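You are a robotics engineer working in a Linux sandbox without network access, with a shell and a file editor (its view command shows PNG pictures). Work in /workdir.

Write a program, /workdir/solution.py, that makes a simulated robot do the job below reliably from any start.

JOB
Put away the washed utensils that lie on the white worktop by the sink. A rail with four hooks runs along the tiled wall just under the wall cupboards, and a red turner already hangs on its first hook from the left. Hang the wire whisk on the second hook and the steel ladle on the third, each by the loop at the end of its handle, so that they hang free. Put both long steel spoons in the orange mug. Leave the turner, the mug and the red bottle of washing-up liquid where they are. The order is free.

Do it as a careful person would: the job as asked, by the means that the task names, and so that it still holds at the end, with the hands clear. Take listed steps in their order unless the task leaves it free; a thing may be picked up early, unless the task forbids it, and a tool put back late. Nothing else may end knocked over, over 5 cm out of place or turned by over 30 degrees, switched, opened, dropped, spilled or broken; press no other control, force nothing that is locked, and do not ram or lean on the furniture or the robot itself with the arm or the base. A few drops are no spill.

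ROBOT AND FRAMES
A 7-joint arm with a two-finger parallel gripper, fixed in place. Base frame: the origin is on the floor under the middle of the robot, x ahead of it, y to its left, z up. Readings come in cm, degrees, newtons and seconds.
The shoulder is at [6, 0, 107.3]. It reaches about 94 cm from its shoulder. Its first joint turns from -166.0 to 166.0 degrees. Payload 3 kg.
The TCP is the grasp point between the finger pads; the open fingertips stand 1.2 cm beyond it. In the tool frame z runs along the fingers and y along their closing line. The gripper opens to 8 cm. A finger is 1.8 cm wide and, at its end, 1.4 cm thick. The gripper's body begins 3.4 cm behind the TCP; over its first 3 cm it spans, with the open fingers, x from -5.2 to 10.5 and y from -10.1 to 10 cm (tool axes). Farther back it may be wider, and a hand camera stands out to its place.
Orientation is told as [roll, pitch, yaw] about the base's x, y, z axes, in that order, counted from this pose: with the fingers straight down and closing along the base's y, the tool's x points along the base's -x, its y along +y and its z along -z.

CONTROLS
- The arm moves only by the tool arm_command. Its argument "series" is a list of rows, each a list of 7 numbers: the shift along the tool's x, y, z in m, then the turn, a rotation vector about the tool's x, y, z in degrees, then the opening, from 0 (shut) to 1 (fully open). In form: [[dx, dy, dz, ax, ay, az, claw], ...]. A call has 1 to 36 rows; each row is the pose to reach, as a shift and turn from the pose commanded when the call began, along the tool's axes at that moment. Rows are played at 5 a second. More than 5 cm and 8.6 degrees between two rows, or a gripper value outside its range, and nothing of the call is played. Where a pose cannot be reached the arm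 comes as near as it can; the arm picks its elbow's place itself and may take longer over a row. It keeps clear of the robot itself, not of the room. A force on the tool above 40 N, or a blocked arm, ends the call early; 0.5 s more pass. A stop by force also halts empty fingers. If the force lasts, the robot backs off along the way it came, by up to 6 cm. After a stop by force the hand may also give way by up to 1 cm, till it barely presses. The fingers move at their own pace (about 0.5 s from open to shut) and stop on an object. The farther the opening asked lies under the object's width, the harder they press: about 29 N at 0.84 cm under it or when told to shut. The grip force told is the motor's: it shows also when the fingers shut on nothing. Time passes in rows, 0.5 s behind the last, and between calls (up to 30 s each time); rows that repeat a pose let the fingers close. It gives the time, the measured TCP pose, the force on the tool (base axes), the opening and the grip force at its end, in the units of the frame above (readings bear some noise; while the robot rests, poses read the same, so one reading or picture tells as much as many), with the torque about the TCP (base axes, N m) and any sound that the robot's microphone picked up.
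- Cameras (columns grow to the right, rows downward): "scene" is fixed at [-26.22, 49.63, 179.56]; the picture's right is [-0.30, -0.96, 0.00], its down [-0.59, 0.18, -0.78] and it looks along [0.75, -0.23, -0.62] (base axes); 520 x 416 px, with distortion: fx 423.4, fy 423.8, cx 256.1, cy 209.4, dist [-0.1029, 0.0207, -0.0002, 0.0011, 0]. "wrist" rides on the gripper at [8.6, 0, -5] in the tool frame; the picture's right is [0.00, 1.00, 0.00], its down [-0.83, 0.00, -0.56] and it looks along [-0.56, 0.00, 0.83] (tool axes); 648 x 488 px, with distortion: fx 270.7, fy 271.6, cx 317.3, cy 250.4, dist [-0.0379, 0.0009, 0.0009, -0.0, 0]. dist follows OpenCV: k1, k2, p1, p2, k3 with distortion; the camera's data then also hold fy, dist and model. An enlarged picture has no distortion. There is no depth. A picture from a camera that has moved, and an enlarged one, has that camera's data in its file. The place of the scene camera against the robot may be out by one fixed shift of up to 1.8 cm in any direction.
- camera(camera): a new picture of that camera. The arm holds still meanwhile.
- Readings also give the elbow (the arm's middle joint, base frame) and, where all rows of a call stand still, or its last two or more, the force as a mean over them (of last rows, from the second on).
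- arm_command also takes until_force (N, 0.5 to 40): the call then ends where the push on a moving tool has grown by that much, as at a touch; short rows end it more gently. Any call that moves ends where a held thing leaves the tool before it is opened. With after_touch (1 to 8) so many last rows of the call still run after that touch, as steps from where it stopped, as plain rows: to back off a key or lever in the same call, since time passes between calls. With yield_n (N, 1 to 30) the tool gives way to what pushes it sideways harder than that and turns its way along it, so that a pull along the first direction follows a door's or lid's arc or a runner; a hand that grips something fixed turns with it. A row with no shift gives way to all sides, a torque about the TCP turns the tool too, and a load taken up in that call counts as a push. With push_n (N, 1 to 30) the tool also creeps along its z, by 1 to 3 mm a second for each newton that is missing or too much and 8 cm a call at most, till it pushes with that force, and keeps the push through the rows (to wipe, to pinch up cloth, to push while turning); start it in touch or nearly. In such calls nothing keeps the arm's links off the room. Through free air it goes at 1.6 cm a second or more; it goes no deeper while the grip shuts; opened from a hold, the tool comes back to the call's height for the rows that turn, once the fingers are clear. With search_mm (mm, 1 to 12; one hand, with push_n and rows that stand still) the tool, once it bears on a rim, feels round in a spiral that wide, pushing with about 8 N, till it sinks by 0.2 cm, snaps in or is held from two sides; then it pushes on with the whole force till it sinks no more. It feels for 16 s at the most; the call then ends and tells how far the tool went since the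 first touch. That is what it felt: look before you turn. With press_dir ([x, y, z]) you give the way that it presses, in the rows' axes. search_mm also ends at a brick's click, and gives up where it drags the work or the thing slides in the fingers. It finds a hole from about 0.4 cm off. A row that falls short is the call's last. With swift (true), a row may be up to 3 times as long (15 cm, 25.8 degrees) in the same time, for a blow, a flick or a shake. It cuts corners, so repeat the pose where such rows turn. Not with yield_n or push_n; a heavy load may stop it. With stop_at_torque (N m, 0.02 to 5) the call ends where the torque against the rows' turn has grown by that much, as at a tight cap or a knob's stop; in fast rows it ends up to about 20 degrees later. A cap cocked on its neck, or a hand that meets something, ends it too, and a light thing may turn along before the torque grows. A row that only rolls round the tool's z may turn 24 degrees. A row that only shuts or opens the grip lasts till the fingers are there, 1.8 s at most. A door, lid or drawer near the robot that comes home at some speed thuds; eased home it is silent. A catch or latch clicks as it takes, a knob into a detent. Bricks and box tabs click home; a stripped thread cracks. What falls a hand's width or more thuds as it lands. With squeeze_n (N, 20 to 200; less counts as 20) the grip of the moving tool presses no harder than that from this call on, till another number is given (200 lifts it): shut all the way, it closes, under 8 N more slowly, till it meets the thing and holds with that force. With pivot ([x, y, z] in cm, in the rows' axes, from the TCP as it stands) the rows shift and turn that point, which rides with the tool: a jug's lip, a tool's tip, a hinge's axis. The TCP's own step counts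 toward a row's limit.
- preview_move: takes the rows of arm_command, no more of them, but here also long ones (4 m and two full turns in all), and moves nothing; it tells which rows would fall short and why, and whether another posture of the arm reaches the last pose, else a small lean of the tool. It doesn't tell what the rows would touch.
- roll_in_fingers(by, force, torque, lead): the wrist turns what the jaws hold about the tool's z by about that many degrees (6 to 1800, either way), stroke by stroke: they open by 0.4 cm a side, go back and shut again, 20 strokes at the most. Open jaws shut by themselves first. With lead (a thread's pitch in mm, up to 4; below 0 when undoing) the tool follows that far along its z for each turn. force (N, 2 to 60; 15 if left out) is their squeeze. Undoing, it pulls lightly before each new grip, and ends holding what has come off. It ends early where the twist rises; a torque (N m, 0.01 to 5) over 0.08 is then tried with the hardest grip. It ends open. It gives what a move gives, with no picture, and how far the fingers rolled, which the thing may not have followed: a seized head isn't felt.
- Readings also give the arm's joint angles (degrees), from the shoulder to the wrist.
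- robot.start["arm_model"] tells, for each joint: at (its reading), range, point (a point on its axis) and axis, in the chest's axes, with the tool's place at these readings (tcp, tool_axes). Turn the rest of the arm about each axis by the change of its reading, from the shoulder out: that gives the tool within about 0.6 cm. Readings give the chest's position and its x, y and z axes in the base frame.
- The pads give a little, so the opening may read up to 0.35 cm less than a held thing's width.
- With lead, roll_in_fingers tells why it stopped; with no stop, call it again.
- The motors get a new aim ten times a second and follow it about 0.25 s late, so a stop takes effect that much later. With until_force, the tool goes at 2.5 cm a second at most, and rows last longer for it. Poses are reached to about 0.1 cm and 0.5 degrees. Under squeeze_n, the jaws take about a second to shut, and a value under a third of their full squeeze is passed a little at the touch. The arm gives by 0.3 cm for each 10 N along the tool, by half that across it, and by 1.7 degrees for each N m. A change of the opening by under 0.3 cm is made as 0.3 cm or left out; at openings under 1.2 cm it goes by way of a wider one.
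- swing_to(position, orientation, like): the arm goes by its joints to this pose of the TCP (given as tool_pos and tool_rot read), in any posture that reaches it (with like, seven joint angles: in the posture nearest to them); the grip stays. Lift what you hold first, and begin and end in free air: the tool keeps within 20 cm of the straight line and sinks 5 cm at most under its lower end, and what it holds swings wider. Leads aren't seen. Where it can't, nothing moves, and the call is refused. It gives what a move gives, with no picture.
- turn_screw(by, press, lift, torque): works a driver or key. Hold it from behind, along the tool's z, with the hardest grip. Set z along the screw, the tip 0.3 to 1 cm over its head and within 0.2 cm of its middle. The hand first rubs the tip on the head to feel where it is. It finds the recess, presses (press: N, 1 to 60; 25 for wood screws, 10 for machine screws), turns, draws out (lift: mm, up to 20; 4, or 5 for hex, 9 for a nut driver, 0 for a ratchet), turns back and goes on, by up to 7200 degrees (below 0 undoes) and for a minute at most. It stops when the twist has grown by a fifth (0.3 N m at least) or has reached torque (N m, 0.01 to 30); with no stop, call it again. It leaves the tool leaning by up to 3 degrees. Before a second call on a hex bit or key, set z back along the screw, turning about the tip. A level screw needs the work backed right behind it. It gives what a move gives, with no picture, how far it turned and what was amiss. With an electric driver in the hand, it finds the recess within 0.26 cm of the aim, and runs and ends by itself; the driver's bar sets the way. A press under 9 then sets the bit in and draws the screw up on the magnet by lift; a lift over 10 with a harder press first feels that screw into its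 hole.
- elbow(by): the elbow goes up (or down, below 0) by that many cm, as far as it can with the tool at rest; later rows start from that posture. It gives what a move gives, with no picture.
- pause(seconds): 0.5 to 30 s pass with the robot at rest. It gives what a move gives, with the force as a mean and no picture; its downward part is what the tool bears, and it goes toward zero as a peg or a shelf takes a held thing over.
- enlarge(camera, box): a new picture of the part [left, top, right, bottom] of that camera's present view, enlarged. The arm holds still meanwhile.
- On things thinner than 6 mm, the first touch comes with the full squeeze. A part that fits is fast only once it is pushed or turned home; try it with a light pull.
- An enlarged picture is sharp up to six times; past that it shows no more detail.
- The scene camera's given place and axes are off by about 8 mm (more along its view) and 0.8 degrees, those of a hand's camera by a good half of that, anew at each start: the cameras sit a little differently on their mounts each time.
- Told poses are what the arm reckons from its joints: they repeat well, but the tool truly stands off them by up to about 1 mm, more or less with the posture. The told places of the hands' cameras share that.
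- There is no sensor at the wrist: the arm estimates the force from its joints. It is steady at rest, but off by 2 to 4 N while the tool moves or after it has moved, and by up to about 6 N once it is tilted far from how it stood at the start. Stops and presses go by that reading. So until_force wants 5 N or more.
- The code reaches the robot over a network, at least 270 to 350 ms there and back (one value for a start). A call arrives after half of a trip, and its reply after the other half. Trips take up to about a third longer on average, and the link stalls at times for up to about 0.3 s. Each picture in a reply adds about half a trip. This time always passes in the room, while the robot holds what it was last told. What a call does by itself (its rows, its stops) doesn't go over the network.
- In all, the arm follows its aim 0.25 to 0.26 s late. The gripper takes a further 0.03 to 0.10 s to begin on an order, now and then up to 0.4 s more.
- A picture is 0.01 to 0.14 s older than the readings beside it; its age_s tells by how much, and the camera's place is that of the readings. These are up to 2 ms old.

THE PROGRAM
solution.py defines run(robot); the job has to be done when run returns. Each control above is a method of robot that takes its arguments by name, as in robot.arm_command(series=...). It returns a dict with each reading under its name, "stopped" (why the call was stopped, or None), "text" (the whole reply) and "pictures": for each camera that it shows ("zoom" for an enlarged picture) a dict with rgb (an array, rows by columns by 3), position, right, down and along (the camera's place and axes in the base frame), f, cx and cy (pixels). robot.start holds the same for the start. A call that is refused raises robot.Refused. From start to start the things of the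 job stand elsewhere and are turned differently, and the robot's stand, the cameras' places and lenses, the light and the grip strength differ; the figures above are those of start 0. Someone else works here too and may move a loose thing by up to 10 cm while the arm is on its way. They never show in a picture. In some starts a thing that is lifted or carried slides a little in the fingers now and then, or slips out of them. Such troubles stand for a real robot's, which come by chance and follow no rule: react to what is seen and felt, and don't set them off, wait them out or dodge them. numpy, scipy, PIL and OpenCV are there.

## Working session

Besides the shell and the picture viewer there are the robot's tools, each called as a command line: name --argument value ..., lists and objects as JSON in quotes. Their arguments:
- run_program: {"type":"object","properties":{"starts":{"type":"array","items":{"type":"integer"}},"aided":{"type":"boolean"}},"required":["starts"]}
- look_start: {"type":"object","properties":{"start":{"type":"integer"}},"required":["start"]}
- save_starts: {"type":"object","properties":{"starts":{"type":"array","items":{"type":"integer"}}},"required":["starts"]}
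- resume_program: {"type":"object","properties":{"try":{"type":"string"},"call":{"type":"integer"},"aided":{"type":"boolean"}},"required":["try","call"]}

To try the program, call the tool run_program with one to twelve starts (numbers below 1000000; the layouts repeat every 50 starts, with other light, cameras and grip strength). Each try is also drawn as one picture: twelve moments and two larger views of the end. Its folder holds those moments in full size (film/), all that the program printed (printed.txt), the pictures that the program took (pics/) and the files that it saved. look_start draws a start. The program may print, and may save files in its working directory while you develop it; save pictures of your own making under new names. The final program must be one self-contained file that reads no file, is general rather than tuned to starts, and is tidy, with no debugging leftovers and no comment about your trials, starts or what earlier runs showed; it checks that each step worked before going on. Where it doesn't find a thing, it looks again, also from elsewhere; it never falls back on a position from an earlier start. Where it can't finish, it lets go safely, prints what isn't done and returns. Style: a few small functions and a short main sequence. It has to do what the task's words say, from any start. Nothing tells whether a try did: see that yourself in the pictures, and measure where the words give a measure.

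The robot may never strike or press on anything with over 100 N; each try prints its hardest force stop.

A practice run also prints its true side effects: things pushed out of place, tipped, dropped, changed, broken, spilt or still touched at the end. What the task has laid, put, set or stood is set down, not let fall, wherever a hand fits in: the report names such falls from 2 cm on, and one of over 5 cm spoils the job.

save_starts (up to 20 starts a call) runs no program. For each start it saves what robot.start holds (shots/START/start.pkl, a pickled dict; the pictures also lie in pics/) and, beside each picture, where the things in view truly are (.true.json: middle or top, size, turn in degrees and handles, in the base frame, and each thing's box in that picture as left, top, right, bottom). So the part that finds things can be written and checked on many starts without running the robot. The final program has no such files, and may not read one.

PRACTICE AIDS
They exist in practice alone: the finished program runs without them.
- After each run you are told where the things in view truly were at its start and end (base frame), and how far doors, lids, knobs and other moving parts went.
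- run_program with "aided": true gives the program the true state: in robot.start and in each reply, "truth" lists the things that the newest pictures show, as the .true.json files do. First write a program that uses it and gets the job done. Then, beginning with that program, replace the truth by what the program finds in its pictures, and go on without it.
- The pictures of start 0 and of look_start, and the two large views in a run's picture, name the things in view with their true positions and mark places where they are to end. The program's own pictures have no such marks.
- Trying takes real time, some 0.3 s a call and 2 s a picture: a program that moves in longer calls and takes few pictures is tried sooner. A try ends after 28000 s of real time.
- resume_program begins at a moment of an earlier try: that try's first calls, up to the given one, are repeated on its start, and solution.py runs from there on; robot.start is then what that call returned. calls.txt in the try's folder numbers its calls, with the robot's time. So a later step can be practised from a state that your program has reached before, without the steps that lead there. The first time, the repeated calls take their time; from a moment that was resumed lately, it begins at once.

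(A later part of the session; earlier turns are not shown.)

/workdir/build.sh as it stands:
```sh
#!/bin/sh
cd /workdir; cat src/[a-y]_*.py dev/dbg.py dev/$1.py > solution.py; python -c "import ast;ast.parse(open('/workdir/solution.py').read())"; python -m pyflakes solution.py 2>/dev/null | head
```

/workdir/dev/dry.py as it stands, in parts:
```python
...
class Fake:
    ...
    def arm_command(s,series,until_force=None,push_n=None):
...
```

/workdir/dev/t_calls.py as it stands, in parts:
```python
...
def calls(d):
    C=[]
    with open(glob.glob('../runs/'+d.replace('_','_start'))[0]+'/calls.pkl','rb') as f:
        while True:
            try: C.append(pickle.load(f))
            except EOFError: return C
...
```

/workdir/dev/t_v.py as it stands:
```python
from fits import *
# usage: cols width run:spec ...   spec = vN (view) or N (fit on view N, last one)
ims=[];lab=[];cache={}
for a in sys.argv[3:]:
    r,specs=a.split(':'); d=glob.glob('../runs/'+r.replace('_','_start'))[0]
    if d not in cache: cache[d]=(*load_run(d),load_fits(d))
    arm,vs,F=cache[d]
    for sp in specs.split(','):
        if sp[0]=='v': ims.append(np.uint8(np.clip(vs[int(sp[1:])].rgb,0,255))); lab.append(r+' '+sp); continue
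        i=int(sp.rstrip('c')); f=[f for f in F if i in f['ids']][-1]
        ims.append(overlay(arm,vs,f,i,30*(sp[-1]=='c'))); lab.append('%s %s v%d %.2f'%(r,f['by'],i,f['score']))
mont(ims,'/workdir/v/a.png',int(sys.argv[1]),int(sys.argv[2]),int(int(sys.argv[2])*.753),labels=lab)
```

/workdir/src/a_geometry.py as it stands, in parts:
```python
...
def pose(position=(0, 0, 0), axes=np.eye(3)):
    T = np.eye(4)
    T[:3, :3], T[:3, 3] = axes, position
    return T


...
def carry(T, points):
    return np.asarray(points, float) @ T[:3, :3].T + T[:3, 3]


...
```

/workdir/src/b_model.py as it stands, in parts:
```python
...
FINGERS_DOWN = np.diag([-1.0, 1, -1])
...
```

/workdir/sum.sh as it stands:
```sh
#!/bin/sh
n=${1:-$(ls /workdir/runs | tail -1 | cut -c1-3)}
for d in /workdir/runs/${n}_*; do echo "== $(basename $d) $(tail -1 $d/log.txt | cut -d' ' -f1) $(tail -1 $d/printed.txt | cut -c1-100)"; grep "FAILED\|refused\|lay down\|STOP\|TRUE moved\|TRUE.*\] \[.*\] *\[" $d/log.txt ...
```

run_program --starts '[84,75,77,79,81,83,85,87,89,124]' --aided true

```text
start 84: the program ran to its end; ended at 559 s after 319 calls; force stops 0; side effects: none; picture: runs/045_start84/film.png
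truly, at the start (base frame, cm): long spoon middle [57.5, 23.6, 91.2], turned -56.0 degrees; mug middle [65.5, -9.7, 95.6], turned 177.0 degrees; whisk middle [33.9, 36.8, 93.7], turned -135.0 degrees; second utensil rail hook top [50.6, 71.8, 142.5], turned -45.0 degrees; ladle middle [46.5, 30.6, 95.4], turned -148.0 degrees; third utensil rail hook top [57.6, 64.7, 142.5], turned -45.0 degrees; long spoon middle [46.9, 3.4, 91.2], turned 35.0 degrees
truly, at the end (base frame, cm): long spoon middle [70.3, -11.8, 100.1], turned 47.0 degrees; mug middle [65.5, -9.7, 95.6], turned 177.0 degrees; whisk middle [49.3, 71.5, 128.3], turned -39.0 degrees; second utensil rail hook top [50.6, 71.8, 142.5], turned -45.0 degrees; ladle middle [59.2, 63.6, 127.5], turned 119.0 degrees; third utensil rail hook top [57.6, 64.7, 142.5], turned -45.0 degrees; long spoon middle [69.6, -11.4, 100.0], turned 43.0 degrees; purifier temperature dial middle [77.0, -7.1, 122.5], turned to -0.0 degrees (shut 0.0, open 120.0); purifier full cup key middle [83.2, -12.3, 122.0], slid to -0.0 (shut 0.0, open 0.2); hot water unlock key middle [83.2, -12.3, 119.0], slid to -0.0 (shut 0.0, open 0.2); purifier half cup key middle [83.2, -12.3, 125.0], slid to -0.0 (shut 0.0, open 0.2); food waste dryer stop key middle [74.5, 13.0, 98.0], slid to -0.0 (shut 0.0, open 0.2); food waste dryer start key middle [71.0, 16.5, 98.0], slid to -0.0 (shut 0.0, open 0.2); waste dryer lid middle [80.5, 22.5, 113.8], turned to -0.0 degrees (shut 0.0, open 95.0); food waste dryer middle [80.6, 22.6, 101.0], turned -45.0 degrees
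truly, parts that move: tap spout turns from 0 (shut) to 60 (open) degrees: 0 at the start, 0 to 0 on the way, 0 at the end; purifier temperature dial turns from 0 (shut) to 120 (open) degrees: -0 at the start, -0 to -0 on the way, -0 at the end; waste dryer lid turns from 0 (shut) to 95 (open) degrees: -0 at the start, -0 to -0 on the way, -0 at the end; food waste dryer start key slides from 0 (shut) to 2 (open) mm: -0 at the start, -0 to -0 on the way, -0 at the end; food waste dryer stop key slides from 0 (shut) to 2 (open) mm: -0 at the start, -0 to -0 on the way, -0 at the end; purifier half cup key slides from 0 (shut) to 2 (open) mm: -0 at the start, -0 to -0 on the way, -0 at the end; purifier full cup key slides from 0 (shut) to 2 (open) mm: -0 at the start, -0 to -0 on the way, -0 at the end; hot water unlock key slides from 0 (shut) to 2 (open) mm: -0 at the start, -0 to -0 on the way, -0 at the end
Trouble: the arm stopped: stopped in row 1: the held thing left the tool; the commanded pose is now the measured one
All is put away.

start 75: the program ran to its end; ended at 666 s after 367 calls; force stops 1, the hardest at 40 N; side effects: none; picture: runs/045_start75/film.png
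truly, at the start (base frame, cm): long spoon middle [44.9, -28.9, 91.2], turned -179.0 degrees; mug middle [46.5, -51.4, 95.6], turned -25.0 degrees; whisk middle [50.0, 2.0, 93.7], turned 180.0 degrees; ladle middle [50.0, -9.0, 95.4], turned 180.0 degrees; long spoon middle [47.0, -23.4, 91.2], turned -180.0 degrees
truly, at the end (base frame, cm): long spoon middle [42.6, -53.1, 100.2], turned -6.0 degrees; mug middle [46.5, -51.4, 95.6], turned -25.0 degrees; whisk middle [85.5, 15.7, 128.3], turned -84.0 degrees; ladle middle [86.9, 3.2, 127.5], turned 71.0 degrees; long spoon middle [44.1, -53.9, 99.9], turned -3.0 degrees; purifier temperature dial middle [49.4, -59.5, 122.5], turned to -0.0 degrees (shut 0.0, open 120.0); hot water unlock key middle [50.1, -67.5, 119.0], slid to -0.0 (shut 0.0, open 0.2); purifier full cup key middle [50.1, -67.5, 122.0], slid to -0.0 (shut 0.0, open 0.2); purifier half cup key middle [50.1, -67.5, 125.0], slid to -0.0 (shut 0.0, open 0.2); food waste dryer stop key middle [61.8, -43.5, 98.0], slid to -0.0 (shut 0.0, open 0.2); food waste dryer start key middle [61.8, -38.5, 98.0], slid to -0.0 (shut 0.0, open 0.2); waste dryer lid middle [72.8, -41.0, 113.8], turned to -0.0 degrees (shut 0.0, open 95.0); food waste dryer middle [73.0, -41.0, 101.0], turned -90.0 degrees
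truly, parts that move: tap spout turns from 0 (shut) to 60 (open) degrees: 0 at the start, 0 to 0 on the way, 0 at the end; waste dryer lid turns from 0 (shut) to 95 (open) degrees: -0 at the start, -0 to -0 on the way, -0 at the end; food waste dryer start key slides from 0 (shut) to 2 (open) mm: -0 at the start, -0 to -0 on the way, -0 at the end; food waste dryer stop key slides from 0 (shut) to 2 (open) mm: -0 at the start, -0 to -0 on the way, -0 at the end; purifier temperature dial turns from 0 (shut) to 120 (open) degrees: -0 at the start, -0 to -0 on the way, -0 at the end; purifier half cup key slides from 0 (shut) to 2 (open) mm: -0 at the start, -0 to -0 on the way, -0 at the end; purifier full cup key slides from 0 (shut) to 2 (open) mm: -0 at the start, -0 to -0 on the way, -0 at the end; hot water unlock key slides from 0 (shut) to 2 (open) mm: -0 at the start, -0 to -0 on the way, -0 at the end
Trouble: the arm stopped: stopped in row 3: the held thing left the tool; the commanded pose is now the measured one
All is put away.

start 77: the program ran to its end; ended at 574 s after 311 calls; force stops 0; side effects: none; picture: runs/045_start77/film.png
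truly, at the start (base frame, cm): long spoon middle [61.9, -10.3, 91.2], turned 51.0 degrees; mug middle [79.0, -20.0, 95.6], turned -5.0 degrees; whisk middle [44.5, 26.2, 93.7], turned -135.0 degrees; ladle middle [52.3, 18.4, 95.4], turned -135.0 degrees; long spoon middle [63.3, 7.2, 91.2], turned 72.0 degrees
truly, at the end (base frame, cm): long spoon middle [79.1, -21.8, 100.0], turned 44.0 degrees; mug middle [79.0, -20.0, 95.6], turned -5.0 degrees; whisk middle [59.9, 60.8, 128.3], turned -38.0 degrees; ladle middle [69.9, 53.4, 127.5], turned 113.0 degrees; long spoon middle [79.4, -22.6, 100.2], turned 42.0 degrees; purifier temperature dial middle [87.6, -17.7, 122.5], turned to -0.0 degrees (shut 0.0, open 120.0); purifier full cup key middle [93.8, -22.9, 122.0], slid to -0.0 (shut 0.0, open 0.2); hot water unlock key middle [93.8, -22.9, 119.0], slid to -0.0 (shut 0.0, open 0.2); purifier half cup key middle [93.8, -22.9, 125.0], slid to -0.0 (shut 0.0, open 0.2); food waste dryer stop key middle [85.1, 2.4, 98.0], slid to -0.0 (shut 0.0, open 0.2); food waste dryer start key middle [81.6, 5.9, 98.0], slid to -0.0 (shut 0.0, open 0.2); waste dryer lid middle [91.1, 11.9, 113.8], turned to -0.0 degrees (shut 0.0, open 95.0)
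truly, parts that move: tap spout turns from 0 (shut) to 60 (open) degrees: 0 at the start, 0 to 0 on the way, 0 at the end; waste dryer lid turns from 0 (shut) to 95 (open) degrees: -0 at the start, -0 to -0 on the way, -0 at the end; food waste dryer start key slides from 0 (shut) to 2 (open) mm: -0 at the start, -0 to -0 on the way, -0 at the end; purifier temperature dial turns from 0 (shut) to 120 (open) degrees: -0 at the start, -0 to -0 on the way, -0 at the end; food waste dryer stop key slides from 0 (shut) to 2 (open) mm: -0 at the start, -0 to -0 on the way, -0 at the end; purifier half cup key slides from 0 (shut) to 2 (open) mm: -0 at the start, -0 to -0 on the way, -0 at the end; purifier full cup key slides from 0 (shut) to 2 (open) mm: -0 at the start, -0 to -0 on the way, -0 at the end; hot water unlock key slides from 0 (shut) to 2 (open) mm: -0 at the start, -0 to -0 on the way, -0 at the end
All is put away.

start 79: the program ran to its end; ended at 557 s after 300 calls; force stops 0; side effects: none; picture: runs/045_start79/film.png
truly, at the start (base frame, cm): long spoon middle [64.0, 18.8, 91.2], turned 162.0 degrees; mug middle [63.8, -16.8, 95.6], turned -163.0 degrees; whisk middle [37.5, 26.2, 93.7], turned -135.0 degrees; second utensil rail hook top [54.1, 61.2, 142.5], turned -45.0 degrees; ladle middle [45.3, 18.4, 95.4], turned -135.0 degrees; third utensil rail hook top [61.2, 54.1, 142.5], turned -45.0 degrees; long spoon middle [55.2, 1.8, 91.2], turned -159.0 degrees; third kitchen wall cupboard cupboard door middle [35.4, 42.6, 188.1], turned to 0.0 degrees (shut 0.0, open 94.0)
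truly, at the end (base frame, cm): long spoon middle [68.0, -18.5, 99.8], turned 46.0 degrees; mug middle [63.9, -16.8, 95.6], turned -163.0 degrees; whisk middle [52.8, 60.7, 128.3], turned -45.0 degrees; second utensil rail hook top [54.1, 61.2, 142.5], turned -45.0 degrees; ladle middle [62.4, 53.2, 127.4], turned 125.0 degrees; third utensil rail hook top [61.2, 54.1, 142.5], turned -45.0 degrees; long spoon middle [67.1, -17.8, 101.2], turned 46.0 degrees; purifier full cup key middle [86.7, -22.9, 122.0], slid to -0.0 (shut 0.0, open 0.2); purifier half cup key middle [86.7, -22.9, 125.0], slid to -0.0 (shut 0.0, open 0.2); hot water unlock key middle [86.7, -22.9, 119.0], slid to -0.0 (shut 0.0, open 0.2); food waste dryer stop key middle [78.0, 2.4, 98.0], slid to -0.0 (shut 0.0, open 0.2); waste dryer lid middle [84.0, 11.9, 113.8], turned to -0.0 degrees (shut 0.0, open 95.0)
truly, parts that move: third kitchen wall cupboard cupboard door turns from 0 (shut) to 94 (open) degrees: 0 at the start, 0 to 0 on the way, 0 at the end; waste dryer lid turns from 0 (shut) to 95 (open) degrees: -0 at the start, -0 to -0 on the way, -0 at the end; food waste dryer start key slides from 0 (shut) to 2 (open) mm: -0 at the start, -0 to -0 on the way, -0 at the end; purifier temperature dial turns from 0 (shut) to 120 (open) degrees: -0 at the start, -0 to -0 on the way, -0 at the end; food waste dryer stop key slides from 0 (shut) to 2 (open) mm: -0 at the start, -0 to -0 on the way, -0 at the end; purifier half cup key slides from 0 (shut) to 2 (open) mm: -0 at the start, -0 to -0 on the way, -0 at the end; purifier full cup key slides from 0 (shut) to 2 (open) mm: -0 at the start, -0 to -0 on the way, -0 at the end; hot water unlock key slides from 0 (shut) to 2 (open)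 mm: -0 at the start, -0 to -0 on the way, -0 at the end
All is put away.

start 81: the program ran to its end; ended at 815 s after 462 calls; force stops 0; side effects: none; picture: runs/045_start81/film.png
truly, at the start (base frame, cm): long spoon middle [41.7, 14.9, 91.2], turned -135.0 degrees; mug middle [49.0, -3.6, 95.6], turned -157.0 degrees; whisk middle [21.8, 43.1, 93.7], turned -140.0 degrees; ladle middle [31.1, 32.5, 95.4], turned -135.0 degrees; long spoon middle [49.2, 20.3, 91.2], turned -122.0 degrees; purifier temperature dial middle [66.4, -3.6, 122.5], turned to -0.0 degrees (shut 0.0, open 120.0)
truly, at the end (base frame, cm): long spoon middle [52.3, -5.1, 100.1], turned 46.0 degrees; mug middle [49.0, -3.6, 95.6], turned -157.0 degrees; whisk middle [38.7, 75.0, 128.3], turned -39.0 degrees; ladle middle [48.5, 67.2, 127.5], turned 119.0 degrees; long spoon middle [53.1, -5.5, 100.1], turned 47.0 degrees; food waste dryer stop key middle [63.9, 16.5, 98.0], slid to -0.0 (shut 0.0, open 0.2); food waste dryer start key middle [60.3, 20.1, 98.0], slid to -0.0 (shut 0.0, open 0.2); waste dryer lid middle [69.8, 26.0, 113.8], turned to -0.0 degrees (shut 0.0, open 95.0); food waste dryer middle [70.0, 26.2, 101.0], turned -45.0 degrees
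truly, parts that move: purifier temperature dial turns from 0 (shut) to 120 (open) degrees: -0 at the start, -0 to -0 on the way, -0 at the end; purifier half cup key slides from 0 (shut) to 2 (open) mm: -0 at the start, -0 to -0 on the way, -0 at the end; purifier full cup key slides from 0 (shut) to 2 (open) mm: -0 at the start, -0 to -0 on the way, -0 at the end; hot water unlock key slides from 0 (shut) to 2 (open) mm: -0 at the start, -0 to -0 on the way, -0 at the end; waste dryer lid turns from 0 (shut) to 95 (open) degrees: -0 at the start, -0 to -0 on the way, -0 at the end; food waste dryer stop key slides from 0 (shut) to 2 (open) mm: -0 at the start, -0 to -0 on the way, -0 at the end; food waste dryer start key slides from 0 (shut) to 2 (open) mm: -0 at the start, -0 to -0 on the way, -0 at the end; tap spout turns from 0 (shut) to 60 (open) degrees: 0 at the start, 0 to 0 on the way, 0 at the end
Trouble: the whisk's loop would not go over its hook
All is put away.

start 83: the program ran to its end; ended at 509 s after 277 calls; force stops 0; side effects: none; picture: runs/045_start83/film.png
truly, at the start (base frame, cm): long spoon middle [52.8, 9.7, 91.2], turned 39.0 degrees; mug middle [75.3, -3.3, 95.6], turned 143.0 degrees; whisk middle [41.5, 36.4, 93.7], turned 45.0 degrees; second utensil rail hook top [54.1, 68.2, 142.5], turned -45.0 degrees; ladle middle [45.3, 25.5, 95.4], turned -135.0 degrees; third utensil rail hook top [61.2, 61.2, 142.5], turned -45.0 degrees; long spoon middle [55.1, -6.3, 91.2], turned 40.0 degrees
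truly, at the end (base frame, cm): long spoon middle [75.0, -7.0, 99.8], turned -13.0 degrees; mug middle [75.3, -3.3, 95.6], turned 143.0 degrees; whisk middle [52.8, 67.9, 128.3], turned -40.0 degrees; second utensil rail hook top [54.1, 68.2, 142.5], turned -45.0 degrees; ladle middle [62.8, 60.4, 127.5], turned 113.0 degrees; third utensil rail hook top [61.2, 61.2, 142.5], turned -45.0 degrees; long spoon middle [75.9, -7.9, 100.1], turned -12.0 degrees; purifier temperature dial middle [80.5, -10.7, 122.5], turned to -0.0 degrees (shut 0.0, open 120.0); hot water unlock key middle [86.7, -15.8, 119.0], slid to -0.0 (shut 0.0, open 0.2); purifier full cup key middle [86.7, -15.8, 122.0], slid to -0.0 (shut 0.0, open 0.2); purifier half cup key middle [86.7, -15.8, 125.0], slid to -0.0 (shut 0.0, open 0.2); food waste dryer stop key middle [78.0, 9.4, 98.0], slid to -0.0 (shut 0.0, open 0.2); food waste dryer start key middle [74.5, 13.0, 98.0], slid to -0.0 (shut 0.0, open 0.2); waste dryer lid middle [84.0, 18.9, 113.8], turned to -0.0 degrees (shut 0.0, open 95.0); food waste dryer middle [84.1, 19.1, 101.0], turned -45.0 degrees
truly, parts that move: purifier temperature dial turns from 0 (shut) to 120 (open) degrees: -0 at the start, -0 to -0 on the way, -0 at the end; food waste dryer start key slides from 0 (shut) to 2 (open) mm: -0 at the start, -0 to -0 on the way, -0 at the end; waste dryer lid turns from 0 (shut) to 95 (open) degrees: -0 at the start, -0 to -0 on the way, -0 at the end; food waste dryer stop key slides from 0 (shut) to 2 (open) mm: -0 at the start, -0 to -0 on the way, -0 at the end; tap spout turns from 0 (shut) to 60 (open) degrees: 0 at the start, 0 to 0 on the way, 0 at the end; purifier half cup key slides from 0 (shut) to 2 (open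) mm: -0 at the start, -0 to -0 on the way, -0 at the end; purifier full cup key slides from 0 (shut) to 2 (open) mm: -0 at the start, -0 to -0 on the way, -0 at the end; hot water unlock key slides from 0 (shut) to 2 (open) mm: -0 at the start, -0 to -0 on the way, -0 at the end
All is put away.

start 85: the program ran to its end; ended at 730 s after 416 calls; force stops 0; side effects: none; picture: runs/045_start85/film.png
truly, at the start (base frame, cm): long spoon middle [46.8, -4.2, 91.2], turned -134.0 degrees; mug middle [70.2, -15.1, 95.6], turned -3.0 degrees; whisk middle [36.6, 31.9, 93.7], turned 47.0 degrees; second utensil rail hook top [50.6, 64.7, 142.5], turned -45.0 degrees; ladle middle [41.7, 21.9, 95.4], turned -135.0 degrees; long spoon middle [59.9, 8.7, 91.2], turned 44.0 degrees
truly, at the end (base frame, cm): long spoon middle [68.4, -18.4, 100.0], turned 9.0 degrees; mug middle [70.2, -15.1, 95.6], turned -2.0 degrees; whisk middle [49.3, 64.4, 128.3], turned -40.0 degrees; second utensil rail hook top [50.6, 64.7, 142.5], turned -45.0 degrees; ladle middle [59.2, 56.6, 127.5], turned 119.0 degrees; long spoon middle [67.8, -17.8, 100.0], turned 13.0 degrees; purifier temperature dial middle [77.0, -14.2, 122.5], turned to -0.0 degrees (shut 0.0, open 120.0); purifier full cup key middle [83.2, -19.3, 122.0], slid to -0.0 (shut 0.0, open 0.2); hot water unlock key middle [83.2, -19.3, 119.0], slid to -0.0 (shut 0.0, open 0.2); purifier half cup key middle [83.2, -19.3, 125.0], slid to -0.0 (shut 0.0, open 0.2); food waste dryer stop key middle [74.5, 5.9, 98.0], slid to -0.0 (shut 0.0, open 0.2); food waste dryer start key middle [71.0, 9.4, 98.0], slid to -0.0 (shut 0.0, open 0.2); waste dryer lid middle [80.5, 15.4, 113.8],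 turned to -0.0 degrees (shut 0.0, open 95.0); food waste dryer middle [80.6, 15.6, 101.0], turned -45.0 degrees
truly, parts that move: waste dryer lid turns from 0 (shut) to 95 (open) degrees: -0 at the start, -0 to -0 on the way, -0 at the end; food waste dryer start key slides from 0 (shut) to 2 (open) mm: -0 at the start, -0 to -0 on the way, -0 at the end; purifier temperature dial turns from 0 (shut) to 120 (open) degrees: -0 at the start, -0 to -0 on the way, -0 at the end; purifier half cup key slides from 0 (shut) to 2 (open) mm: -0 at the start, -0 to -0 on the way, -0 at the end; purifier full cup key slides from 0 (shut) to 2 (open) mm: -0 at the start, -0 to -0 on the way, -0 at the end; hot water unlock key slides from 0 (shut) to 2 (open) mm: -0 at the start, -0 to -0 on the way, -0 at the end; food waste dryer stop key slides from 0 (shut) to 2 (open) mm: -0 at the start, -0 to -0 on the way, -0 at the end; tap spout turns from 0 (shut) to 60 (open) degrees: 0 at the start, 0 to 0 on the way, 0 at the end
Trouble: the whisk is no longer where it was seen
Trouble: the arm can't get there
All is put away.

start 87: the program ran to its end; ended at 494 s after 271 calls; force stops 0; side effects: none; picture: runs/045_start87/film.png
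truly, at the start (base frame, cm): long spoon middle [55.8, 0.7, 91.2], turned -135.0 degrees; mug middle [78.1, -21.2, 95.6], turned -34.0 degrees; whisk middle [35.6, 25.4, 93.7], turned -129.0 degrees; ladle middle [45.3, 18.4, 95.4], turned -135.0 degrees; long spoon middle [55.0, -14.2, 91.2], turned -131.0 degrees
truly, at the end (base frame, cm): long spoon middle [78.5, -22.5, 99.8], turned 62.0 degrees; mug middle [78.1, -21.1, 95.6], turned -34.0 degrees; whisk middle [52.9, 60.9, 128.3], turned -39.0 degrees; ladle middle [62.9, 53.3, 127.5], turned 111.0 degrees; long spoon middle [79.8, -21.5, 100.1], turned 67.0 degrees; purifier temperature dial middle [80.5, -17.7, 122.5], turned to -0.0 degrees (shut 0.0, open 120.0); hot water unlock key middle [86.7, -22.9, 119.0], slid to -0.0 (shut 0.0, open 0.2); purifier full cup key middle [86.7, -22.9, 122.0], slid to -0.0 (shut 0.0, open 0.2); purifier half cup key middle [86.7, -22.9, 125.0], slid to -0.0 (shut 0.0, open 0.2); food waste dryer stop key middle [78.0, 2.4, 98.0], slid to -0.0 (shut 0.0, open 0.2); food waste dryer start key middle [74.5, 5.9, 98.0], slid to -0.0 (shut 0.0, open 0.2); waste dryer lid middle [84.0, 11.9, 113.8], turned to -0.0 degrees (shut 0.0, open 95.0); food waste dryer middle [84.1, 12.0, 101.0], turned -45.0 degrees
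truly, parts that move: tap spout turns from 0 (shut) to 60 (open) degrees: 0 at the start, 0 to 0 on the way, 0 at the end; waste dryer lid turns from 0 (shut) to 95 (open) degrees: -0 at the start, -0 to -0 on the way, -0 at the end; food waste dryer start key slides from 0 (shut) to 2 (open) mm: -0 at the start, -0 to -0 on the way, -0 at the end; purifier temperature dial turns from 0 (shut) to 120 (open) degrees: -0 at the start, -0 to -0 on the way, -0 at the end; food waste dryer stop key slides from 0 (shut) to 2 (open) mm: -0 at the start, -0 to -0 on the way, -0 at the end; purifier half cup key slides from 0 (shut) to 2 (open) mm: -0 at the start, -0 to -0 on the way, -0 at the end; purifier full cup key slides from 0 (shut) to 2 (open) mm: -0 at the start, -0 to -0 on the way, -0 at the end; hot water unlock key slides from 0 (shut) to 2 (open) mm: -0 at the start, -0 to -0 on the way, -0 at the end
All is put away.

start 89: the program ran to its end; ended at 1028 s after 549 calls; force stops 0; side effects: none; picture: runs/045_start89/film.png
truly, at the start (base frame, cm): long spoon middle [48.7, 7.8, 91.2], turned -135.0 degrees; mug middle [62.4, -17.5, 95.6], turned 131.0 degrees; whisk middle [32.9, 34.7, 93.7], turned 46.0 degrees; second utensil rail hook top [47.0, 68.2, 142.5], turned -45.0 degrees; ladle middle [38.2, 25.5, 95.4], turned -135.0 degrees; third utensil rail hook top [54.1, 61.2, 142.5], turned -45.0 degrees; long spoon middle [40.7, 2.0, 91.2], turned 23.0 degrees
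truly, at the end (base frame, cm): long spoon middle [63.0, -22.0, 99.9], turned 22.0 degrees; mug middle [62.4, -17.5, 95.6], turned 131.0 degrees; whisk middle [45.8, 67.9, 128.3], turned -39.0 degrees; second utensil rail hook top [47.0, 68.2, 142.5], turned -45.0 degrees; ladle middle [55.6, 60.4, 127.5], turned 116.0 degrees; third utensil rail hook top [54.1, 61.2, 142.5], turned -45.0 degrees; long spoon middle [64.1, -22.2, 100.0], turned 21.0 degrees; purifier temperature dial middle [73.5, -10.7, 122.5], turned to -0.0 degrees (shut 0.0, open 120.0); food waste dryer stop key middle [71.0, 9.5, 98.0], slid to -0.0 (shut 0.0, open 0.2); food waste dryer start key middle [67.4, 13.0, 98.0], slid to -0.0 (shut 0.0, open 0.2); waste dryer lid middle [76.9, 19.0, 113.8], turned to -0.0 degrees (shut 0.0, open 95.0); food waste dryer middle [77.1, 19.1, 101.0], turned -45.0 degrees
truly, parts that move: purifier temperature dial turns from 0 (shut) to 120 (open) degrees: -0 at the start, -0 to -0 on the way, -0 at the end; waste dryer lid turns from 0 (shut) to 95 (open) degrees: -0 at the start, -0 to -0 on the way, -0 at the end; food waste dryer start key slides from 0 (shut) to 2 (open) mm: -0 at the start, -0 to -0 on the way, -0 at the end; tap spout turns from 0 (shut) to 60 (open) degrees: 0 at the start, 0 to 0 on the way, 0 at the end; food waste dryer stop key slides from 0 (shut) to 2 (open) mm: -0 at the start, -0 to -0 on the way, -0 at the end; purifier full cup key slides from 0 (shut) to 2 (open) mm: -0 at the start, -0 to -0 on the way, -0 at the end; hot water unlock key slides from 0 (shut) to 2 (open) mm: -0 at the start, -0 to -0 on the way, -0 at the end; tap lever turns from 0 (shut) to 40 (open) degrees: -0 at the start, -0 to -0 on the way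, -0 at the end
Trouble: the arm stopped: the held thing left the tool; the commanded pose is now the measured one
Trouble: the ladle will not lie on its handle
Trouble: the arm stopped: stopped in row 6: the held thing left the tool; the commanded pose is now the measured one
Trouble: the first spoon is no longer where it was seen
All is put away.

start 124: the program ran to its end; ended at 551 s after 299 calls; force stops 0; side effects: none; picture: runs/045_start124/film.png
truly, at the start (base frame, cm): long spoon middle [48.8, 42.4, 91.2], turned -133.0 degrees; mug middle [68.7, 58.1, 95.6], turned 168.0 degrees; whisk middle [20.0, 58.4, 93.7], turned 91.0 degrees; second utensil rail hook top [5.0, 91.5, 142.5], turned 0.0 degrees; ladle middle [29.0, 55.0, 95.4], turned -90.0 degrees; third utensil rail hook top [15.0, 91.5, 142.5], turned 0.0 degrees; long spoon middle [49.7, 58.3, 91.2], turned 86.0 degrees
truly, at the end (base frame, cm): long spoon middle [71.1, 53.0, 99.7], turned -15.0 degrees; mug middle [70.1, 57.4, 95.6], turned 141.0 degrees; whisk middle [4.3, 90.4, 128.3], turned 6.0 degrees; second utensil rail hook top [5.0, 91.5, 142.5], turned 0.0 degrees; ladle middle [13.2, 91.9, 127.5], turned 13.0 degrees; third utensil rail hook top [15.0, 91.5, 142.5], turned 0.0 degrees; long spoon middle [69.3, 54.3, 100.0], turned 157.0 degrees; purifier temperature dial middle [79.5, 54.4, 122.5], turned to -0.0 degrees (shut 0.0, open 120.0); hot water unlock key middle [87.5, 55.1, 119.0], slid to -0.0 (shut 0.0, open 0.2); purifier full cup key middle [87.5, 55.1, 122.0], slid to -0.0 (shut 0.0, open 0.2); purifier half cup key middle [87.5, 55.1, 125.0], slid to -0.0 (shut 0.0, open 0.2); food waste dryer stop key middle [63.5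, 66.8, 98.0], slid to -0.0 (shut 0.0, open 0.2); waste dryer lid middle [61.0, 77.8, 113.8], turned to -0.0 degrees (shut 0.0, open 95.0); food waste dryer start key middle [58.5, 66.8, 98.0], slid to -0.0 (shut 0.0, open 0.2); food waste dryer middle [61.0, 78.0, 101.0], turned 0.0 degrees
truly, parts that move: tap spout turns from 0 (shut) to 60 (open) degrees: 0 at the start, 0 to 0 on the way, 0 at the end; waste dryer lid turns from 0 (shut) to 95 (open) degrees: -0 at the start, -0 to -0 on the way, -0 at the end; purifier temperature dial turns from 0 (shut) to 120 (open) degrees: -0 at the start, -0 to -0 on the way, -0 at the end; food waste dryer start key slides from 0 (shut) to 2 (open) mm: -0 at the start, -0 to -0 on the way, -0 at the end; purifier half cup key slides from 0 (shut) to 2 (open) mm: -0 at the start, -0 to -0 on the way, -0 at the end; purifier full cup key slides from 0 (shut) to 2 (open) mm: -0 at the start, -0 to -0 on the way, -0 at the end; hot water unlock key slides from 0 (shut) to 2 (open) mm: -0 at the start, -0 to -0 on the way, -0 at the end; food waste dryer stop key slides from 0 (shut) to 2 (open) mm: -0 at the start, -0 to -0 on the way, -0 at the end
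All is put away.
```

```bash
cd /workdir; ./sum.sh 045 | cut -c1-230; echo; grep -v "spot" runs/045_start124/log.txt | sed -n '/hangs ladle/,$p' | cut -c1-200 | head -60
```

```text
== 045_start124 [550/898] All is put away.
[387/682]    TRUE moved stand_in_mug mug [ 1.5 -0.6  0. ]
== 045_start75 [665/971] All is put away.
[245/404] STOP pick stopped in row 3: the held thing left the tool; the commanded pose is now the measured one [-1.0, 0.7, -0.6] [  -1.7  -10.8  -11.6  151.    -4.4   43.4 -189.3]
[245/404] FAILED the arm stopped: stopped in row 3: the held thing left the tool; the commanded pose is now the measured one
[464/710] STOP close_on stopped in row 1: the force on the tool passed its limit at 40 N (the readings are from af [-0.5, 0.4, 0.5] [-10.2  -4.2 -10.9 148.9 -10.3  33.7  77.7]
== 045_start77 [573/903] All is put away.
== 045_start79 [556/923] All is put away.
== 045_start81 [814/1259] All is put away.
[253/510] FAILED the whisk's loop would not go over its hook
[254/512] lay down whisk [-12.   -14.    91.98   0.     4.1    0.  ]
== 045_start83 [508/805] All is put away.
== 045_start84 [558/908] All is put away.
[405/698] STOP pick stopped in row 1: the held thing left the tool; the commanded pose is now the measured one [-1.2, 1.8, -1.3] [   8.7   -6.8  -10.1  146.2    4.4   43.7 -129.4]
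[405/698] FAILED the arm stopped: stopped in row 1: the held thing left the tool; the commanded pose is now the measured one
== 045_start85 [730/1124] All is put away.
[134/296] FAILED the whisk is no longer where it was seen
[541/882] FAILED the arm can't get there
== 045_start87 [493/831] All is put away.
== 045_start89 [1028/1427] All is put away.
[262/476] STOP come_to_hook the held thing left the tool; the commanded pose is now the measured one [-0.4, -4.1, -1.9] [ 52.8 -10.8 -33.1 127.7  54.1 105.5  30.1]
[262/476] FAILED the arm stopped: the held thing left the tool; the commanded pose is now the measured one
[495/770] FAILED the ladle will not lie on its handle
[706/1030] STOP pick stopped in row 6: the held thing left the tool; the commanded pose is now the measured one [0.7, 0.3, 0.3] [ 36.4 -26.3 -17.3 147.7 -15.   56.2  73.8]
[706/1030] FAILED the arm stopped: stopped in row 6: the held thing left the tool; the commanded pose is now the measured one
[775/1121] FAILED the first spoon is no longer where it was seen

[316/572] hangs ladle 0.68 28
[327/586] close first spoon 0.97 [-0.55  0.15 -0.01  0.01 -0.   -0.27] 0.00 29
[327/586] end -0.55 1.00
[332/593] close first spoon 0.74 [-0.   -0.09 -0.   -0.   -0.    0.04] 0.00 30
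[332/593] end -0.05 0.00
[336/597] down [-0.02  0.01 -0.19 -0.12  0.   -0.19] [-2.8, -0.5, 5.7] None
[339/601] grip 0.74 37.90
[340/604]    TRUE in hand pick [-5.21  0.02  1.57] 
[342/609] held first spoon 1.08 [-0.09 -0.01  0.    0.    0.   -0.23] 0.74 31
[342/609] mug plan (195, 24, 90) 10 [  44.53   19.48    5.32   89.23  -28.79   44.38 -131.58]
[372/660] held first spoon 1.05 [ 0.58 -0.06  0.   -0.   -0.    0.16] 0.74 32
[372/663] close mug 0.99 [-0.49 -0.04  0.    0.    0.   -1.02] 0.00 33
[383/676] lowered 0 0.26 [-2.3, 0.5, 4.5] None 0.74
[386/679]    TRUE in hand stand_in_mug [-5.99  1.95  1.26] [-0.77  1.93 -0.31]
[387/682]    TRUE moved stand_in_mug mug [ 1.5 -0.6  0. ]
[402/698] stands 1.14 160.66 [ 0.25 -0.25 -0.18 -0.   -0.38 -5.99] 34
[402/699] slide second spoon [-5.64  2.05  0.  ] [ -14.      0.      0.98  142.8  -109.58   -0.  ] 0
[412/710] close second spoon 1.06 [ 0.64 -0.1   0.01 -0.01 -0.    0.66] 0.00 35
[412/710] end 0.65 1.00
[428/729] slid [0.0, 3.3, 4.6] None
[437/741] close second spoon 0.96 [-0.2  -0.11 -0.    0.03  0.   -1.4 ] 0.00 36
[437/741] end -0.20 1.00
[442/748] close second spoon 0.90 [-0.   -0.13 -0.    0.01  0.   -0.33] 0.00 37
[442/748] end -0.05 0.00
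[446/752] down [ 0.05  0.01 -0.2  -0.02  0.   -0.24] [-1.8, 0.4, 5.9] None
[448/755] grip 0.74 37.60
[450/757]    TRUE in hand pick [-5.47  0.08  1.61] 
[452/762] held second spoon 0.94 [ 0.04 -0.08 -0.    0.    0.   -0.12] 0.74 38
[452/762] mug plan (150, 24, 135) 0 [  41.3    21.45   10.06   86.15  -32.42   47.56 -127.2 ]
[456/769] held second spoon 0.99 [ 0.34 -0.02 -0.   -0.   -0.   -0.01] 0.74 39
[456/771] close mug 0.93 [-1.41  1.14  0.    0.    0.   -2.75] 0.00 40
[467/787] lowered 0 0.26 [-1.5, 1.6, 3.0] None 0.74
[470/791]    TRUE in hand stand_in_mug [-6.22  0.19 -0.38] [-0.74  0.11 -1.99]
[486/811] stands 1.29 165.38 [ 0.39 -0.24  0.33 -0.    1.05 -1.72] 41
[500/825] hangs whisk 0.81 42
[505/832] hangs ladle 0.75 43
[550/898] stands 1.30 165.30 [0.84 0.03 0.07 0.   1.23 0.86] 49
```

```bash
cd /workdir/dev; cat t_calls.py t_near.py; ./py t_calls.py 045_124 370 392 mug | cut -c1-260; ./py t_calls.py 045_124 370 392 spoon | cut -c1-260;  ./py t_v.py 2 800 045_124:33,34
```

```text
from env import *
def calls(d):
    C=[]
    with open(glob.glob('../runs/'+d.replace('_','_start'))[0]+'/calls.pkl','rb') as f:
        while True:
            try: C.append(pickle.load(f))
            except EOFError: return C
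def toolof(c): return pose(c['tool_pos'],Rotation.from_euler('xyz',c['tool_rot'],degrees=True).as_matrix()@FINGERS_DOWN)
if __name__=='__main__':
  d,t0,t1,nm=sys.argv[1],float(sys.argv[2]),float(sys.argv[3]),sys.argv[4]
  np.set_printoptions(precision=1)
  for c in calls(d):
    if t0<=c['time_s']<=t1:
        T=toolof(c); K=c['base']@T; Ti=np.linalg.inv(T)
        ts=[np.r_[carry(Ti,t['centre']),carry(Ti,t['handles'][0]) if t.get('handles') else []] for t in c.get('truth',[]) if nm in t['name'] and 'centre' in t]
        print(c['time_s'],c['who'],'at',K[:3,3],'up',K[2,:3],'w %.2f'%c['gripper_width'],c['grip_force'],c['ft_force'],np.array2string(min(ts,key=lambda p:np.linalg.norm(p[:3])),precision=2) if ts else '',(c['stopped'] or '')[:50])
from t_calls import *
def near(run,t,n=6):
    C=calls(run); c=min(C,key=lambda c:abs(c['time_s']-t)); base=c['base']; q=np.array(c['joint angles'])
    links=link_poses(base,q); R=[]
    parts={('link',k):placed(links[:,k],b)[0] for k,b in ARM_BALLS.items()}
    parts['hand']=placed(links[:,7],HAND_BALLS)[0]; parts['fing']=placed(links[:,7],finger_balls(c['gripper_width']))[0]
    st=carry_balls(base,STAND_BALLS)
    for nm,bs in parts.items():
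        for i,b in enumerate(bs):
            for j in range(len(FURNITURE)): R.append((gap_to_boxes(b[None],FURNITURE[j:j+1]),nm,i,'box',j,b))
            R.append((gap_to_balls(b[None],st[4:]),nm,i,'post',0,b))
            if nm not in(('link',2),('link',3)): R.append((gap_to_balls(b[None],st[:4]),nm,i,'trunk',0,b))
            for h,hb in HOOK_BALLS.items(): R.append((gap_to_balls(b[None],hb),nm,i,h,0,b))
    print(run,c['time_s'],c['who'],q,'F in K',base[:3,:3]@c['ft_force'],'torque',base[:3,:3]@c['wrist_torque'],'tool',(base@toolof(c))[:3,3])
    for r in sorted(R,key=lambda r:r[0])[:n]: print('  %.1f'%r[0],*r[1:])
    return c
if __name__=='__main__':
    near('040_86',197); near('040_86',199); near('040_74',315); near('040_74',317)
    for t in (102,118,123,124,140):
        c=min(calls('040_84'),key=lambda c:abs(c['time_s']-t))
        print(c['time_s'],[(x['name'],carry(c['base'],x['centre']),x['yaw']) for x in c['truth'] if x['name'] in('ladle','whisk')])
370.9 stand_in_mug at [-36.4 -51.5 115.8] up [ 0.5 -0.1 -0.8] w 0.74 37.8 [-2.2, 1.3, -0.2] [-0.24  1.34 23.97 -4.17 -0.44 20.98] 
372.3 stand_in_mug at [-37.4 -53.3 116.3] up [ 0.6  0.  -0.8] w 0.74 38.4 [-1.1, 2.2, -1.9] [-2.4  -0.72 23.56 -5.81 -3.22 20.44] 
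376.8 stand_in_mug at [-38.7 -66.5 116.6] up [ 0.9 -0.4 -0.1] w 0.74 38.3 [-1.6, 1.7, -2.7] [-21.48   3.19   0.6  -22.21   0.78  -4.  ] 
383.2 stand_in_mug at [-38.3 -66.4 106. ] up [ 0.9 -0.4 -0.1] w 0.74 37.9 [-2.3, 0.5, 4.5] [-11.66  -0.42  -0.19 -12.43  -2.82  -4.79] 
385.7 stand_in_mug at [-38.2 -66.4 106. ] up [ 0.9 -0.4 -0.1] w 2.96 0.1 [-2.0, 1.7, 0.3] [-11.48  -0.28  -0.23 -12.11  -2.64  -4.87] 
387.3 stand_in_mug at [-39.9 -60.6 106.2] up [ 0.9 -0.4 -0.1] w 2.96 0.0 [-0.9, 1.4, -2.1] [-10.93   0.4    7.11 -12.33  -3.72   4.08] 
389.7 see_standing at [-40.5 -61.9 109.4] up [ 0.9 -0.4 -0.1] w 2.96 0.0 [-1.4, 1.0, -3.7] [-14.54  -0.58   5.6  -15.63  -4.29   1.97] 
391.2 see_standing at [-41.5 -63.1 112. ] up [ 0.9 -0.3 -0.1] w 2.96 0.1 [-2.5, 0.1, -1.4] [-17.36  -2.36   4.87 -18.31  -5.55   0.75] 
370.9 stand_in_mug at [-36.4 -51.5 115.8] up [ 0.5 -0.1 -0.8] w 0.74 37.8 [-2.2, 1.3, -0.2] [-5.12  0.06  1.66] 
372.3 stand_in_mug at [-37.4 -53.3 116.3] up [ 0.6  0.  -0.8] w 0.74 38.4 [-1.1, 2.2, -1.9] [-5.11  0.05  1.55] 
376.8 stand_in_mug at [-38.7 -66.5 116.6] up [ 0.9 -0.4 -0.1] w 0.74 38.3 [-1.6, 1.7, -2.7] [-5.08  0.02  1.55] 
383.2 stand_in_mug at [-38.3 -66.4 106. ] up [ 0.9 -0.4 -0.1] w 0.74 37.9 [-2.3, 0.5, 4.5] [-5.07  0.04  1.52] 
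385.7 stand_in_mug at [-38.2 -66.4 106. ] up [ 0.9 -0.4 -0.1] w 2.96 0.1 [-2.0, 1.7, 0.3] [-5.99  1.95  1.26] 
387.3 stand_in_mug at [-39.9 -60.6 106.2] up [ 0.9 -0.4 -0.1] w 2.96 0.0 [-0.9, 1.4, -2.1] [-5.55  2.52  6.03] 
389.7 see_standing at [-40.5 -61.9 109.4] up [ 0.9 -0.4 -0.1] w 2.96 0.0 [-1.4, 1.0, -3.7] [-9.23  1.89  5.08] 
391.2 see_standing at [-41.5 -63.1 112. ] up [ 0.9 -0.3 -0.1] w 2.96 0.1 [-2.5, 0.1, -1.4] [-12.2    0.47   4.65] 
```

View /workdir/v/a.png

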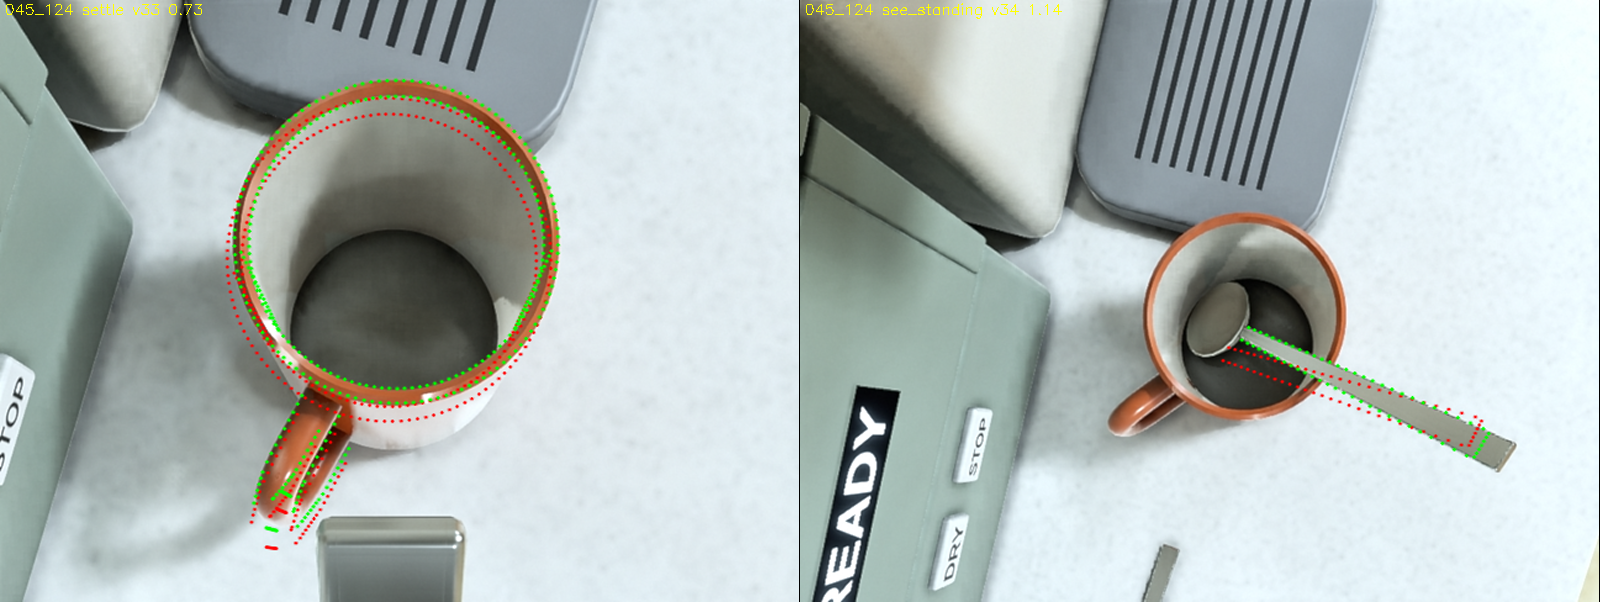

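```bash
cd /workdir; grep -H "TRUE moved" runs/03[1-9]*/log.txt runs/04*/log.txt | cut -c1-150; cd dev; ./py - <<'E'
from t_calls import *
import glob
for d in sorted(glob.glob('../runs/03[1-9]_*')+glob.glob('../runs/04[05]_*')):
    nm=d.split('/')[-1].replace('_start','_')
    try: C=calls(nm)
    except Exception as e: continue
    M=[(c['time_s'],c['who'],np.r_[t['centre'][:2],t['yaw']]) for c in C for t in c.get('truth',[]) if t['name']=='mug']
    out=[]
    for a,b in zip(M,M[1:]):
        dd=b[2]-a[2]; dd[2]=(dd[2]+180)%360-180
        if np.abs(dd[:2]).max()>.15 or abs(dd[2])>1.5: out.append((b[0],b[1],dd.round(1)))
    if out: print(nm,out)
E
ls ../runs/045_start124/film; grep -n "" ../runs/045_start124/calls.txt | awk '$2>380 && $2<392'
```

```text
runs/038_start106/log.txt:[406/1090]    TRUE moved stand_in_mug mug [-1.4  1.4  0.1]
runs/038_start106/log.txt:[498/1309]    TRUE moved stand_in_mug mug [-0.8  0.8  0. ]
runs/045_start124/log.txt:[387/682]    TRUE moved stand_in_mug mug [ 1.5 -0.6  0. ]
031_76 [(533.0, 'stand_in_mug', array([-0.2,  0.1,  0. ]))]
038_106 [(406.4, 'stand_in_mug', array([-1.4,  1.4,  1. ])), (409.6, 'stand_in_mug', array([ 0.2, -0.2,  1. ])), (498.1, 'stand_in_mug', array([-1.,  1.,  0.])), (501.4, 'stand_in_mug', array([ 0.2, -0.3,  0. ]))]
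038_115 [(577.0, 'stand_in_mug', array([0. , 0.2, 0. ]))]
039_133 [(404.0, 'stand_in_mug', array([ 0.2,  0.1, -1. ]))]
045_124 [(385.7, 'stand_in_mug', array([ 0. , -0.2,  0. ])), (387.3, 'stand_in_mug', array([  1.5,  -0.4, -27. ]))]
045_87 [(421.9, 'stand_in_mug', array([-0.1,  0.2,  0. ]))]
00_0s.png
01_51s.png
02_75s.png
03_99s.png
04_124s.png
05_155s.png
06_190s.png
07_236s.png
08_298s.png
09_368s.png
10_457s.png
11_551s.png
207:207 383.2 s arm_command
208:208 385.7 s arm_command
209:209 387.3 s arm_command
210:210 389.7 s swing_to
211:211 391.2 s swing_to
```

```bash
cd /workdir; cat > dev/rel.py <<'E'

def run(robot):
    r=robot.start
    def show(tag,r):
        T=pose(r['tool_pos'],Rotation.from_euler('xyz',r['tool_rot'],degrees=True).as_matrix()@FINGERS_DOWN); Ti=np.linalg.inv(T)
        print(tag,r['ft_force'],r['gripper_width'],[(t['name'],t['centre'],t['yaw'],carry(Ti,t['centre']).round(2).tolist()) for t in r.get('truth',[]) if 'centre' in t and np.linalg.norm(carry(Ti,t['centre']))<16 and t['name'] in('mug','long spoon')])
    show('start',r)
    r=robot.arm_command(series=[[0,0,0,0,0,0,o/8] for o in (1.4,2,3,3,3)]); show('open',r)
    for k in range(8):
        r=robot.arm_command(series=[[0,0,-0.005,0,0,0,3/8]]); show('back %d'%k,r)
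E
./build.sh rel
```

```text
(no output)
```

resume_program --try "045_start124" --call 207 --aided true

```text
start 124: the program ran to its end; ended at 394 s after 9 calls; force stops 0; side effects: none; picture: runs/046_start124/film.png
truly, at the start (base frame, cm): long spoon middle [48.8, 42.4, 91.2], turned -133.0 degrees; mug middle [68.7, 58.1, 95.6], turned 168.0 degrees; whisk middle [20.0, 58.4, 93.7], turned 91.0 degrees; second utensil rail hook top [5.0, 91.5, 142.5], turned 0.0 degrees; ladle middle [29.0, 55.0, 95.4], turned -90.0 degrees; third utensil rail hook top [15.0, 91.5, 142.5], turned 0.0 degrees; long spoon middle [49.7, 58.3, 91.2], turned 86.0 degrees
truly, at the end (base frame, cm): long spoon middle [71.0, 53.8, 99.7], turned -3.0 degrees; mug middle [69.5, 57.8, 95.6], turned 154.0 degrees; whisk middle [4.3, 90.4, 128.3], turned 6.0 degrees; second utensil rail hook top [5.0, 91.5, 142.5], turned 0.0 degrees; ladle middle [13.2, 91.9, 127.5], turned 13.0 degrees; third utensil rail hook top [15.0, 91.5, 142.5], turned 0.0 degrees; food waste dryer stop key middle [63.5, 66.8, 98.0], slid to -0.0 (shut 0.0, open 0.2); purifier temperature dial middle [79.5, 54.4, 122.5], turned to -0.0 degrees (shut 0.0, open 120.0); hot water unlock key middle [87.5, 55.1, 119.0], slid to -0.0 (shut 0.0, open 0.2); purifier full cup key middle [87.5, 55.1, 122.0], slid to -0.0 (shut 0.0, open 0.2); waste dryer lid middle [61.0, 77.8, 113.8], turned to -0.0 degrees (shut 0.0, open 95.0); food waste dryer middle [61.0, 78.0, 101.0], turned 0.0 degrees; purifier half cup key middle [87.5, 55.1, 125.0], slid to -0.0 (shut 0.0, open 0.2); washing-up liquid middle [43.0, 88.0, 102.2], turned 0.0 degrees
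truly, parts that move: tap spout turns from 0 (shut) to 60 (open) degrees: 0 at the start, 0 to 0 on the way, 0 at the end; waste dryer lid turns from 0 (shut) to 95 (open) degrees: -0 at the start, -0 to -0 on the way, -0 at the end; purifier temperature dial turns from 0 (shut) to 120 (open) degrees: -0 at the start, -0 to -0 on the way, -0 at the end; food waste dryer start key slides from 0 (shut) to 2 (open) mm: -0 at the start, -0 to -0 on the way, -0 at the end; purifier half cup key slides from 0 (shut) to 2 (open) mm: -0 at the start, -0 to -0 on the way, -0 at the end; purifier full cup key slides from 0 (shut) to 2 (open) mm: -0 at the start, -0 to -0 on the way, -0 at the end; hot water unlock key slides from 0 (shut) to 2 (open) mm: -0 at the start, -0 to -0 on the way, -0 at the end; food waste dryer stop key slides from 0 (shut) to 2 (open) mm: -0 at the start, -0 to -0 on the way, -0 at the end
start [-2.3, 0.5, 4.5] 0.74 [('long spoon', [71.6, 55.7, 101.3], 105.0, [-5.05, 0.04, 1.54]), ('mug', [68.7, 58.1, 95.6], 168.0, [-11.65, -0.42, -0.17])]
open [-2.0, 2.0, 0.2] 2.96 [('long spoon', [71.6, 54.3, 99.7], 14.0, [-5.98, 1.95, 1.27]), ('mug', [68.7, 57.9, 95.7], 168.0, [-11.47, -0.28, -0.21])]
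back 0 [1.5, 1.9, -0.3] 2.96 [('long spoon', [71.5, 54.2, 99.7], 11.0, [-5.73, 1.97, 1.6]), ('mug', [68.9, 57.9, 95.7], 165.0, [-11.21, -0.27, 0.42])]
back 1 [0.4, 3.3, -1.2] 2.96 [('long spoon', [71.3, 54.0, 99.7], 10.0, [-5.69, 1.98, 1.87]), ('mug', [68.9, 57.8, 95.7], 163.0, [-11.17, -0.3, 0.91])]
back 2 [0.0, 2.3, -0.8] 2.96 [('long spoon', [71.0, 53.9, 99.7], 6.0, [-5.69, 2.08, 2.09]), ('mug', [69.1, 57.8, 95.7], 161.0, [-11.13, -0.18, 1.65])]
back 3 [1.3, 2.6, -1.7] 2.96 [('long spoon', [70.9, 53.9, 99.7], 3.0, [-5.68, 2.1, 2.43]), ('mug', [69.2, 57.8, 95.7], 159.0, [-11.08, -0.11, 2.18])]
back 4 [-0.1, 0.9, -3.3] 2.96 [('long spoon', [70.7, 53.8, 99.7], 1.0, [-5.76, 2.12, 2.73]), ('mug', [69.2, 57.8, 95.7], 158.0, [-11.16, -0.13, 2.69])]
back 5 [1.1, 3.7, -3.3] 2.96 [('long spoon', [70.6, 53.6, 99.7], -2.0, [-5.59, 2.25, 3.12]), ('mug', [69.4, 57.7, 95.7], 155.0, [-10.98, -0.02, 3.4])]
back 6 [-0.5, 2.0, -0.7] 2.96 [('long spoon', [71.0, 53.8, 99.7], -3.0, [-5.7, 2.16, 4.06]), ('mug', [69.5, 57.8, 95.6], 154.0, [-11.19, -0.04, 4.04])]
back 7 [-0.8, 1.0, -1.4] 2.96 [('long spoon', [71.0, 53.8, 99.7], -3.0, [-5.62, 2.08, 4.55]), ('mug', [69.5, 57.8, 95.6], 154.0, [-11.11, -0.13, 4.53])]
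```

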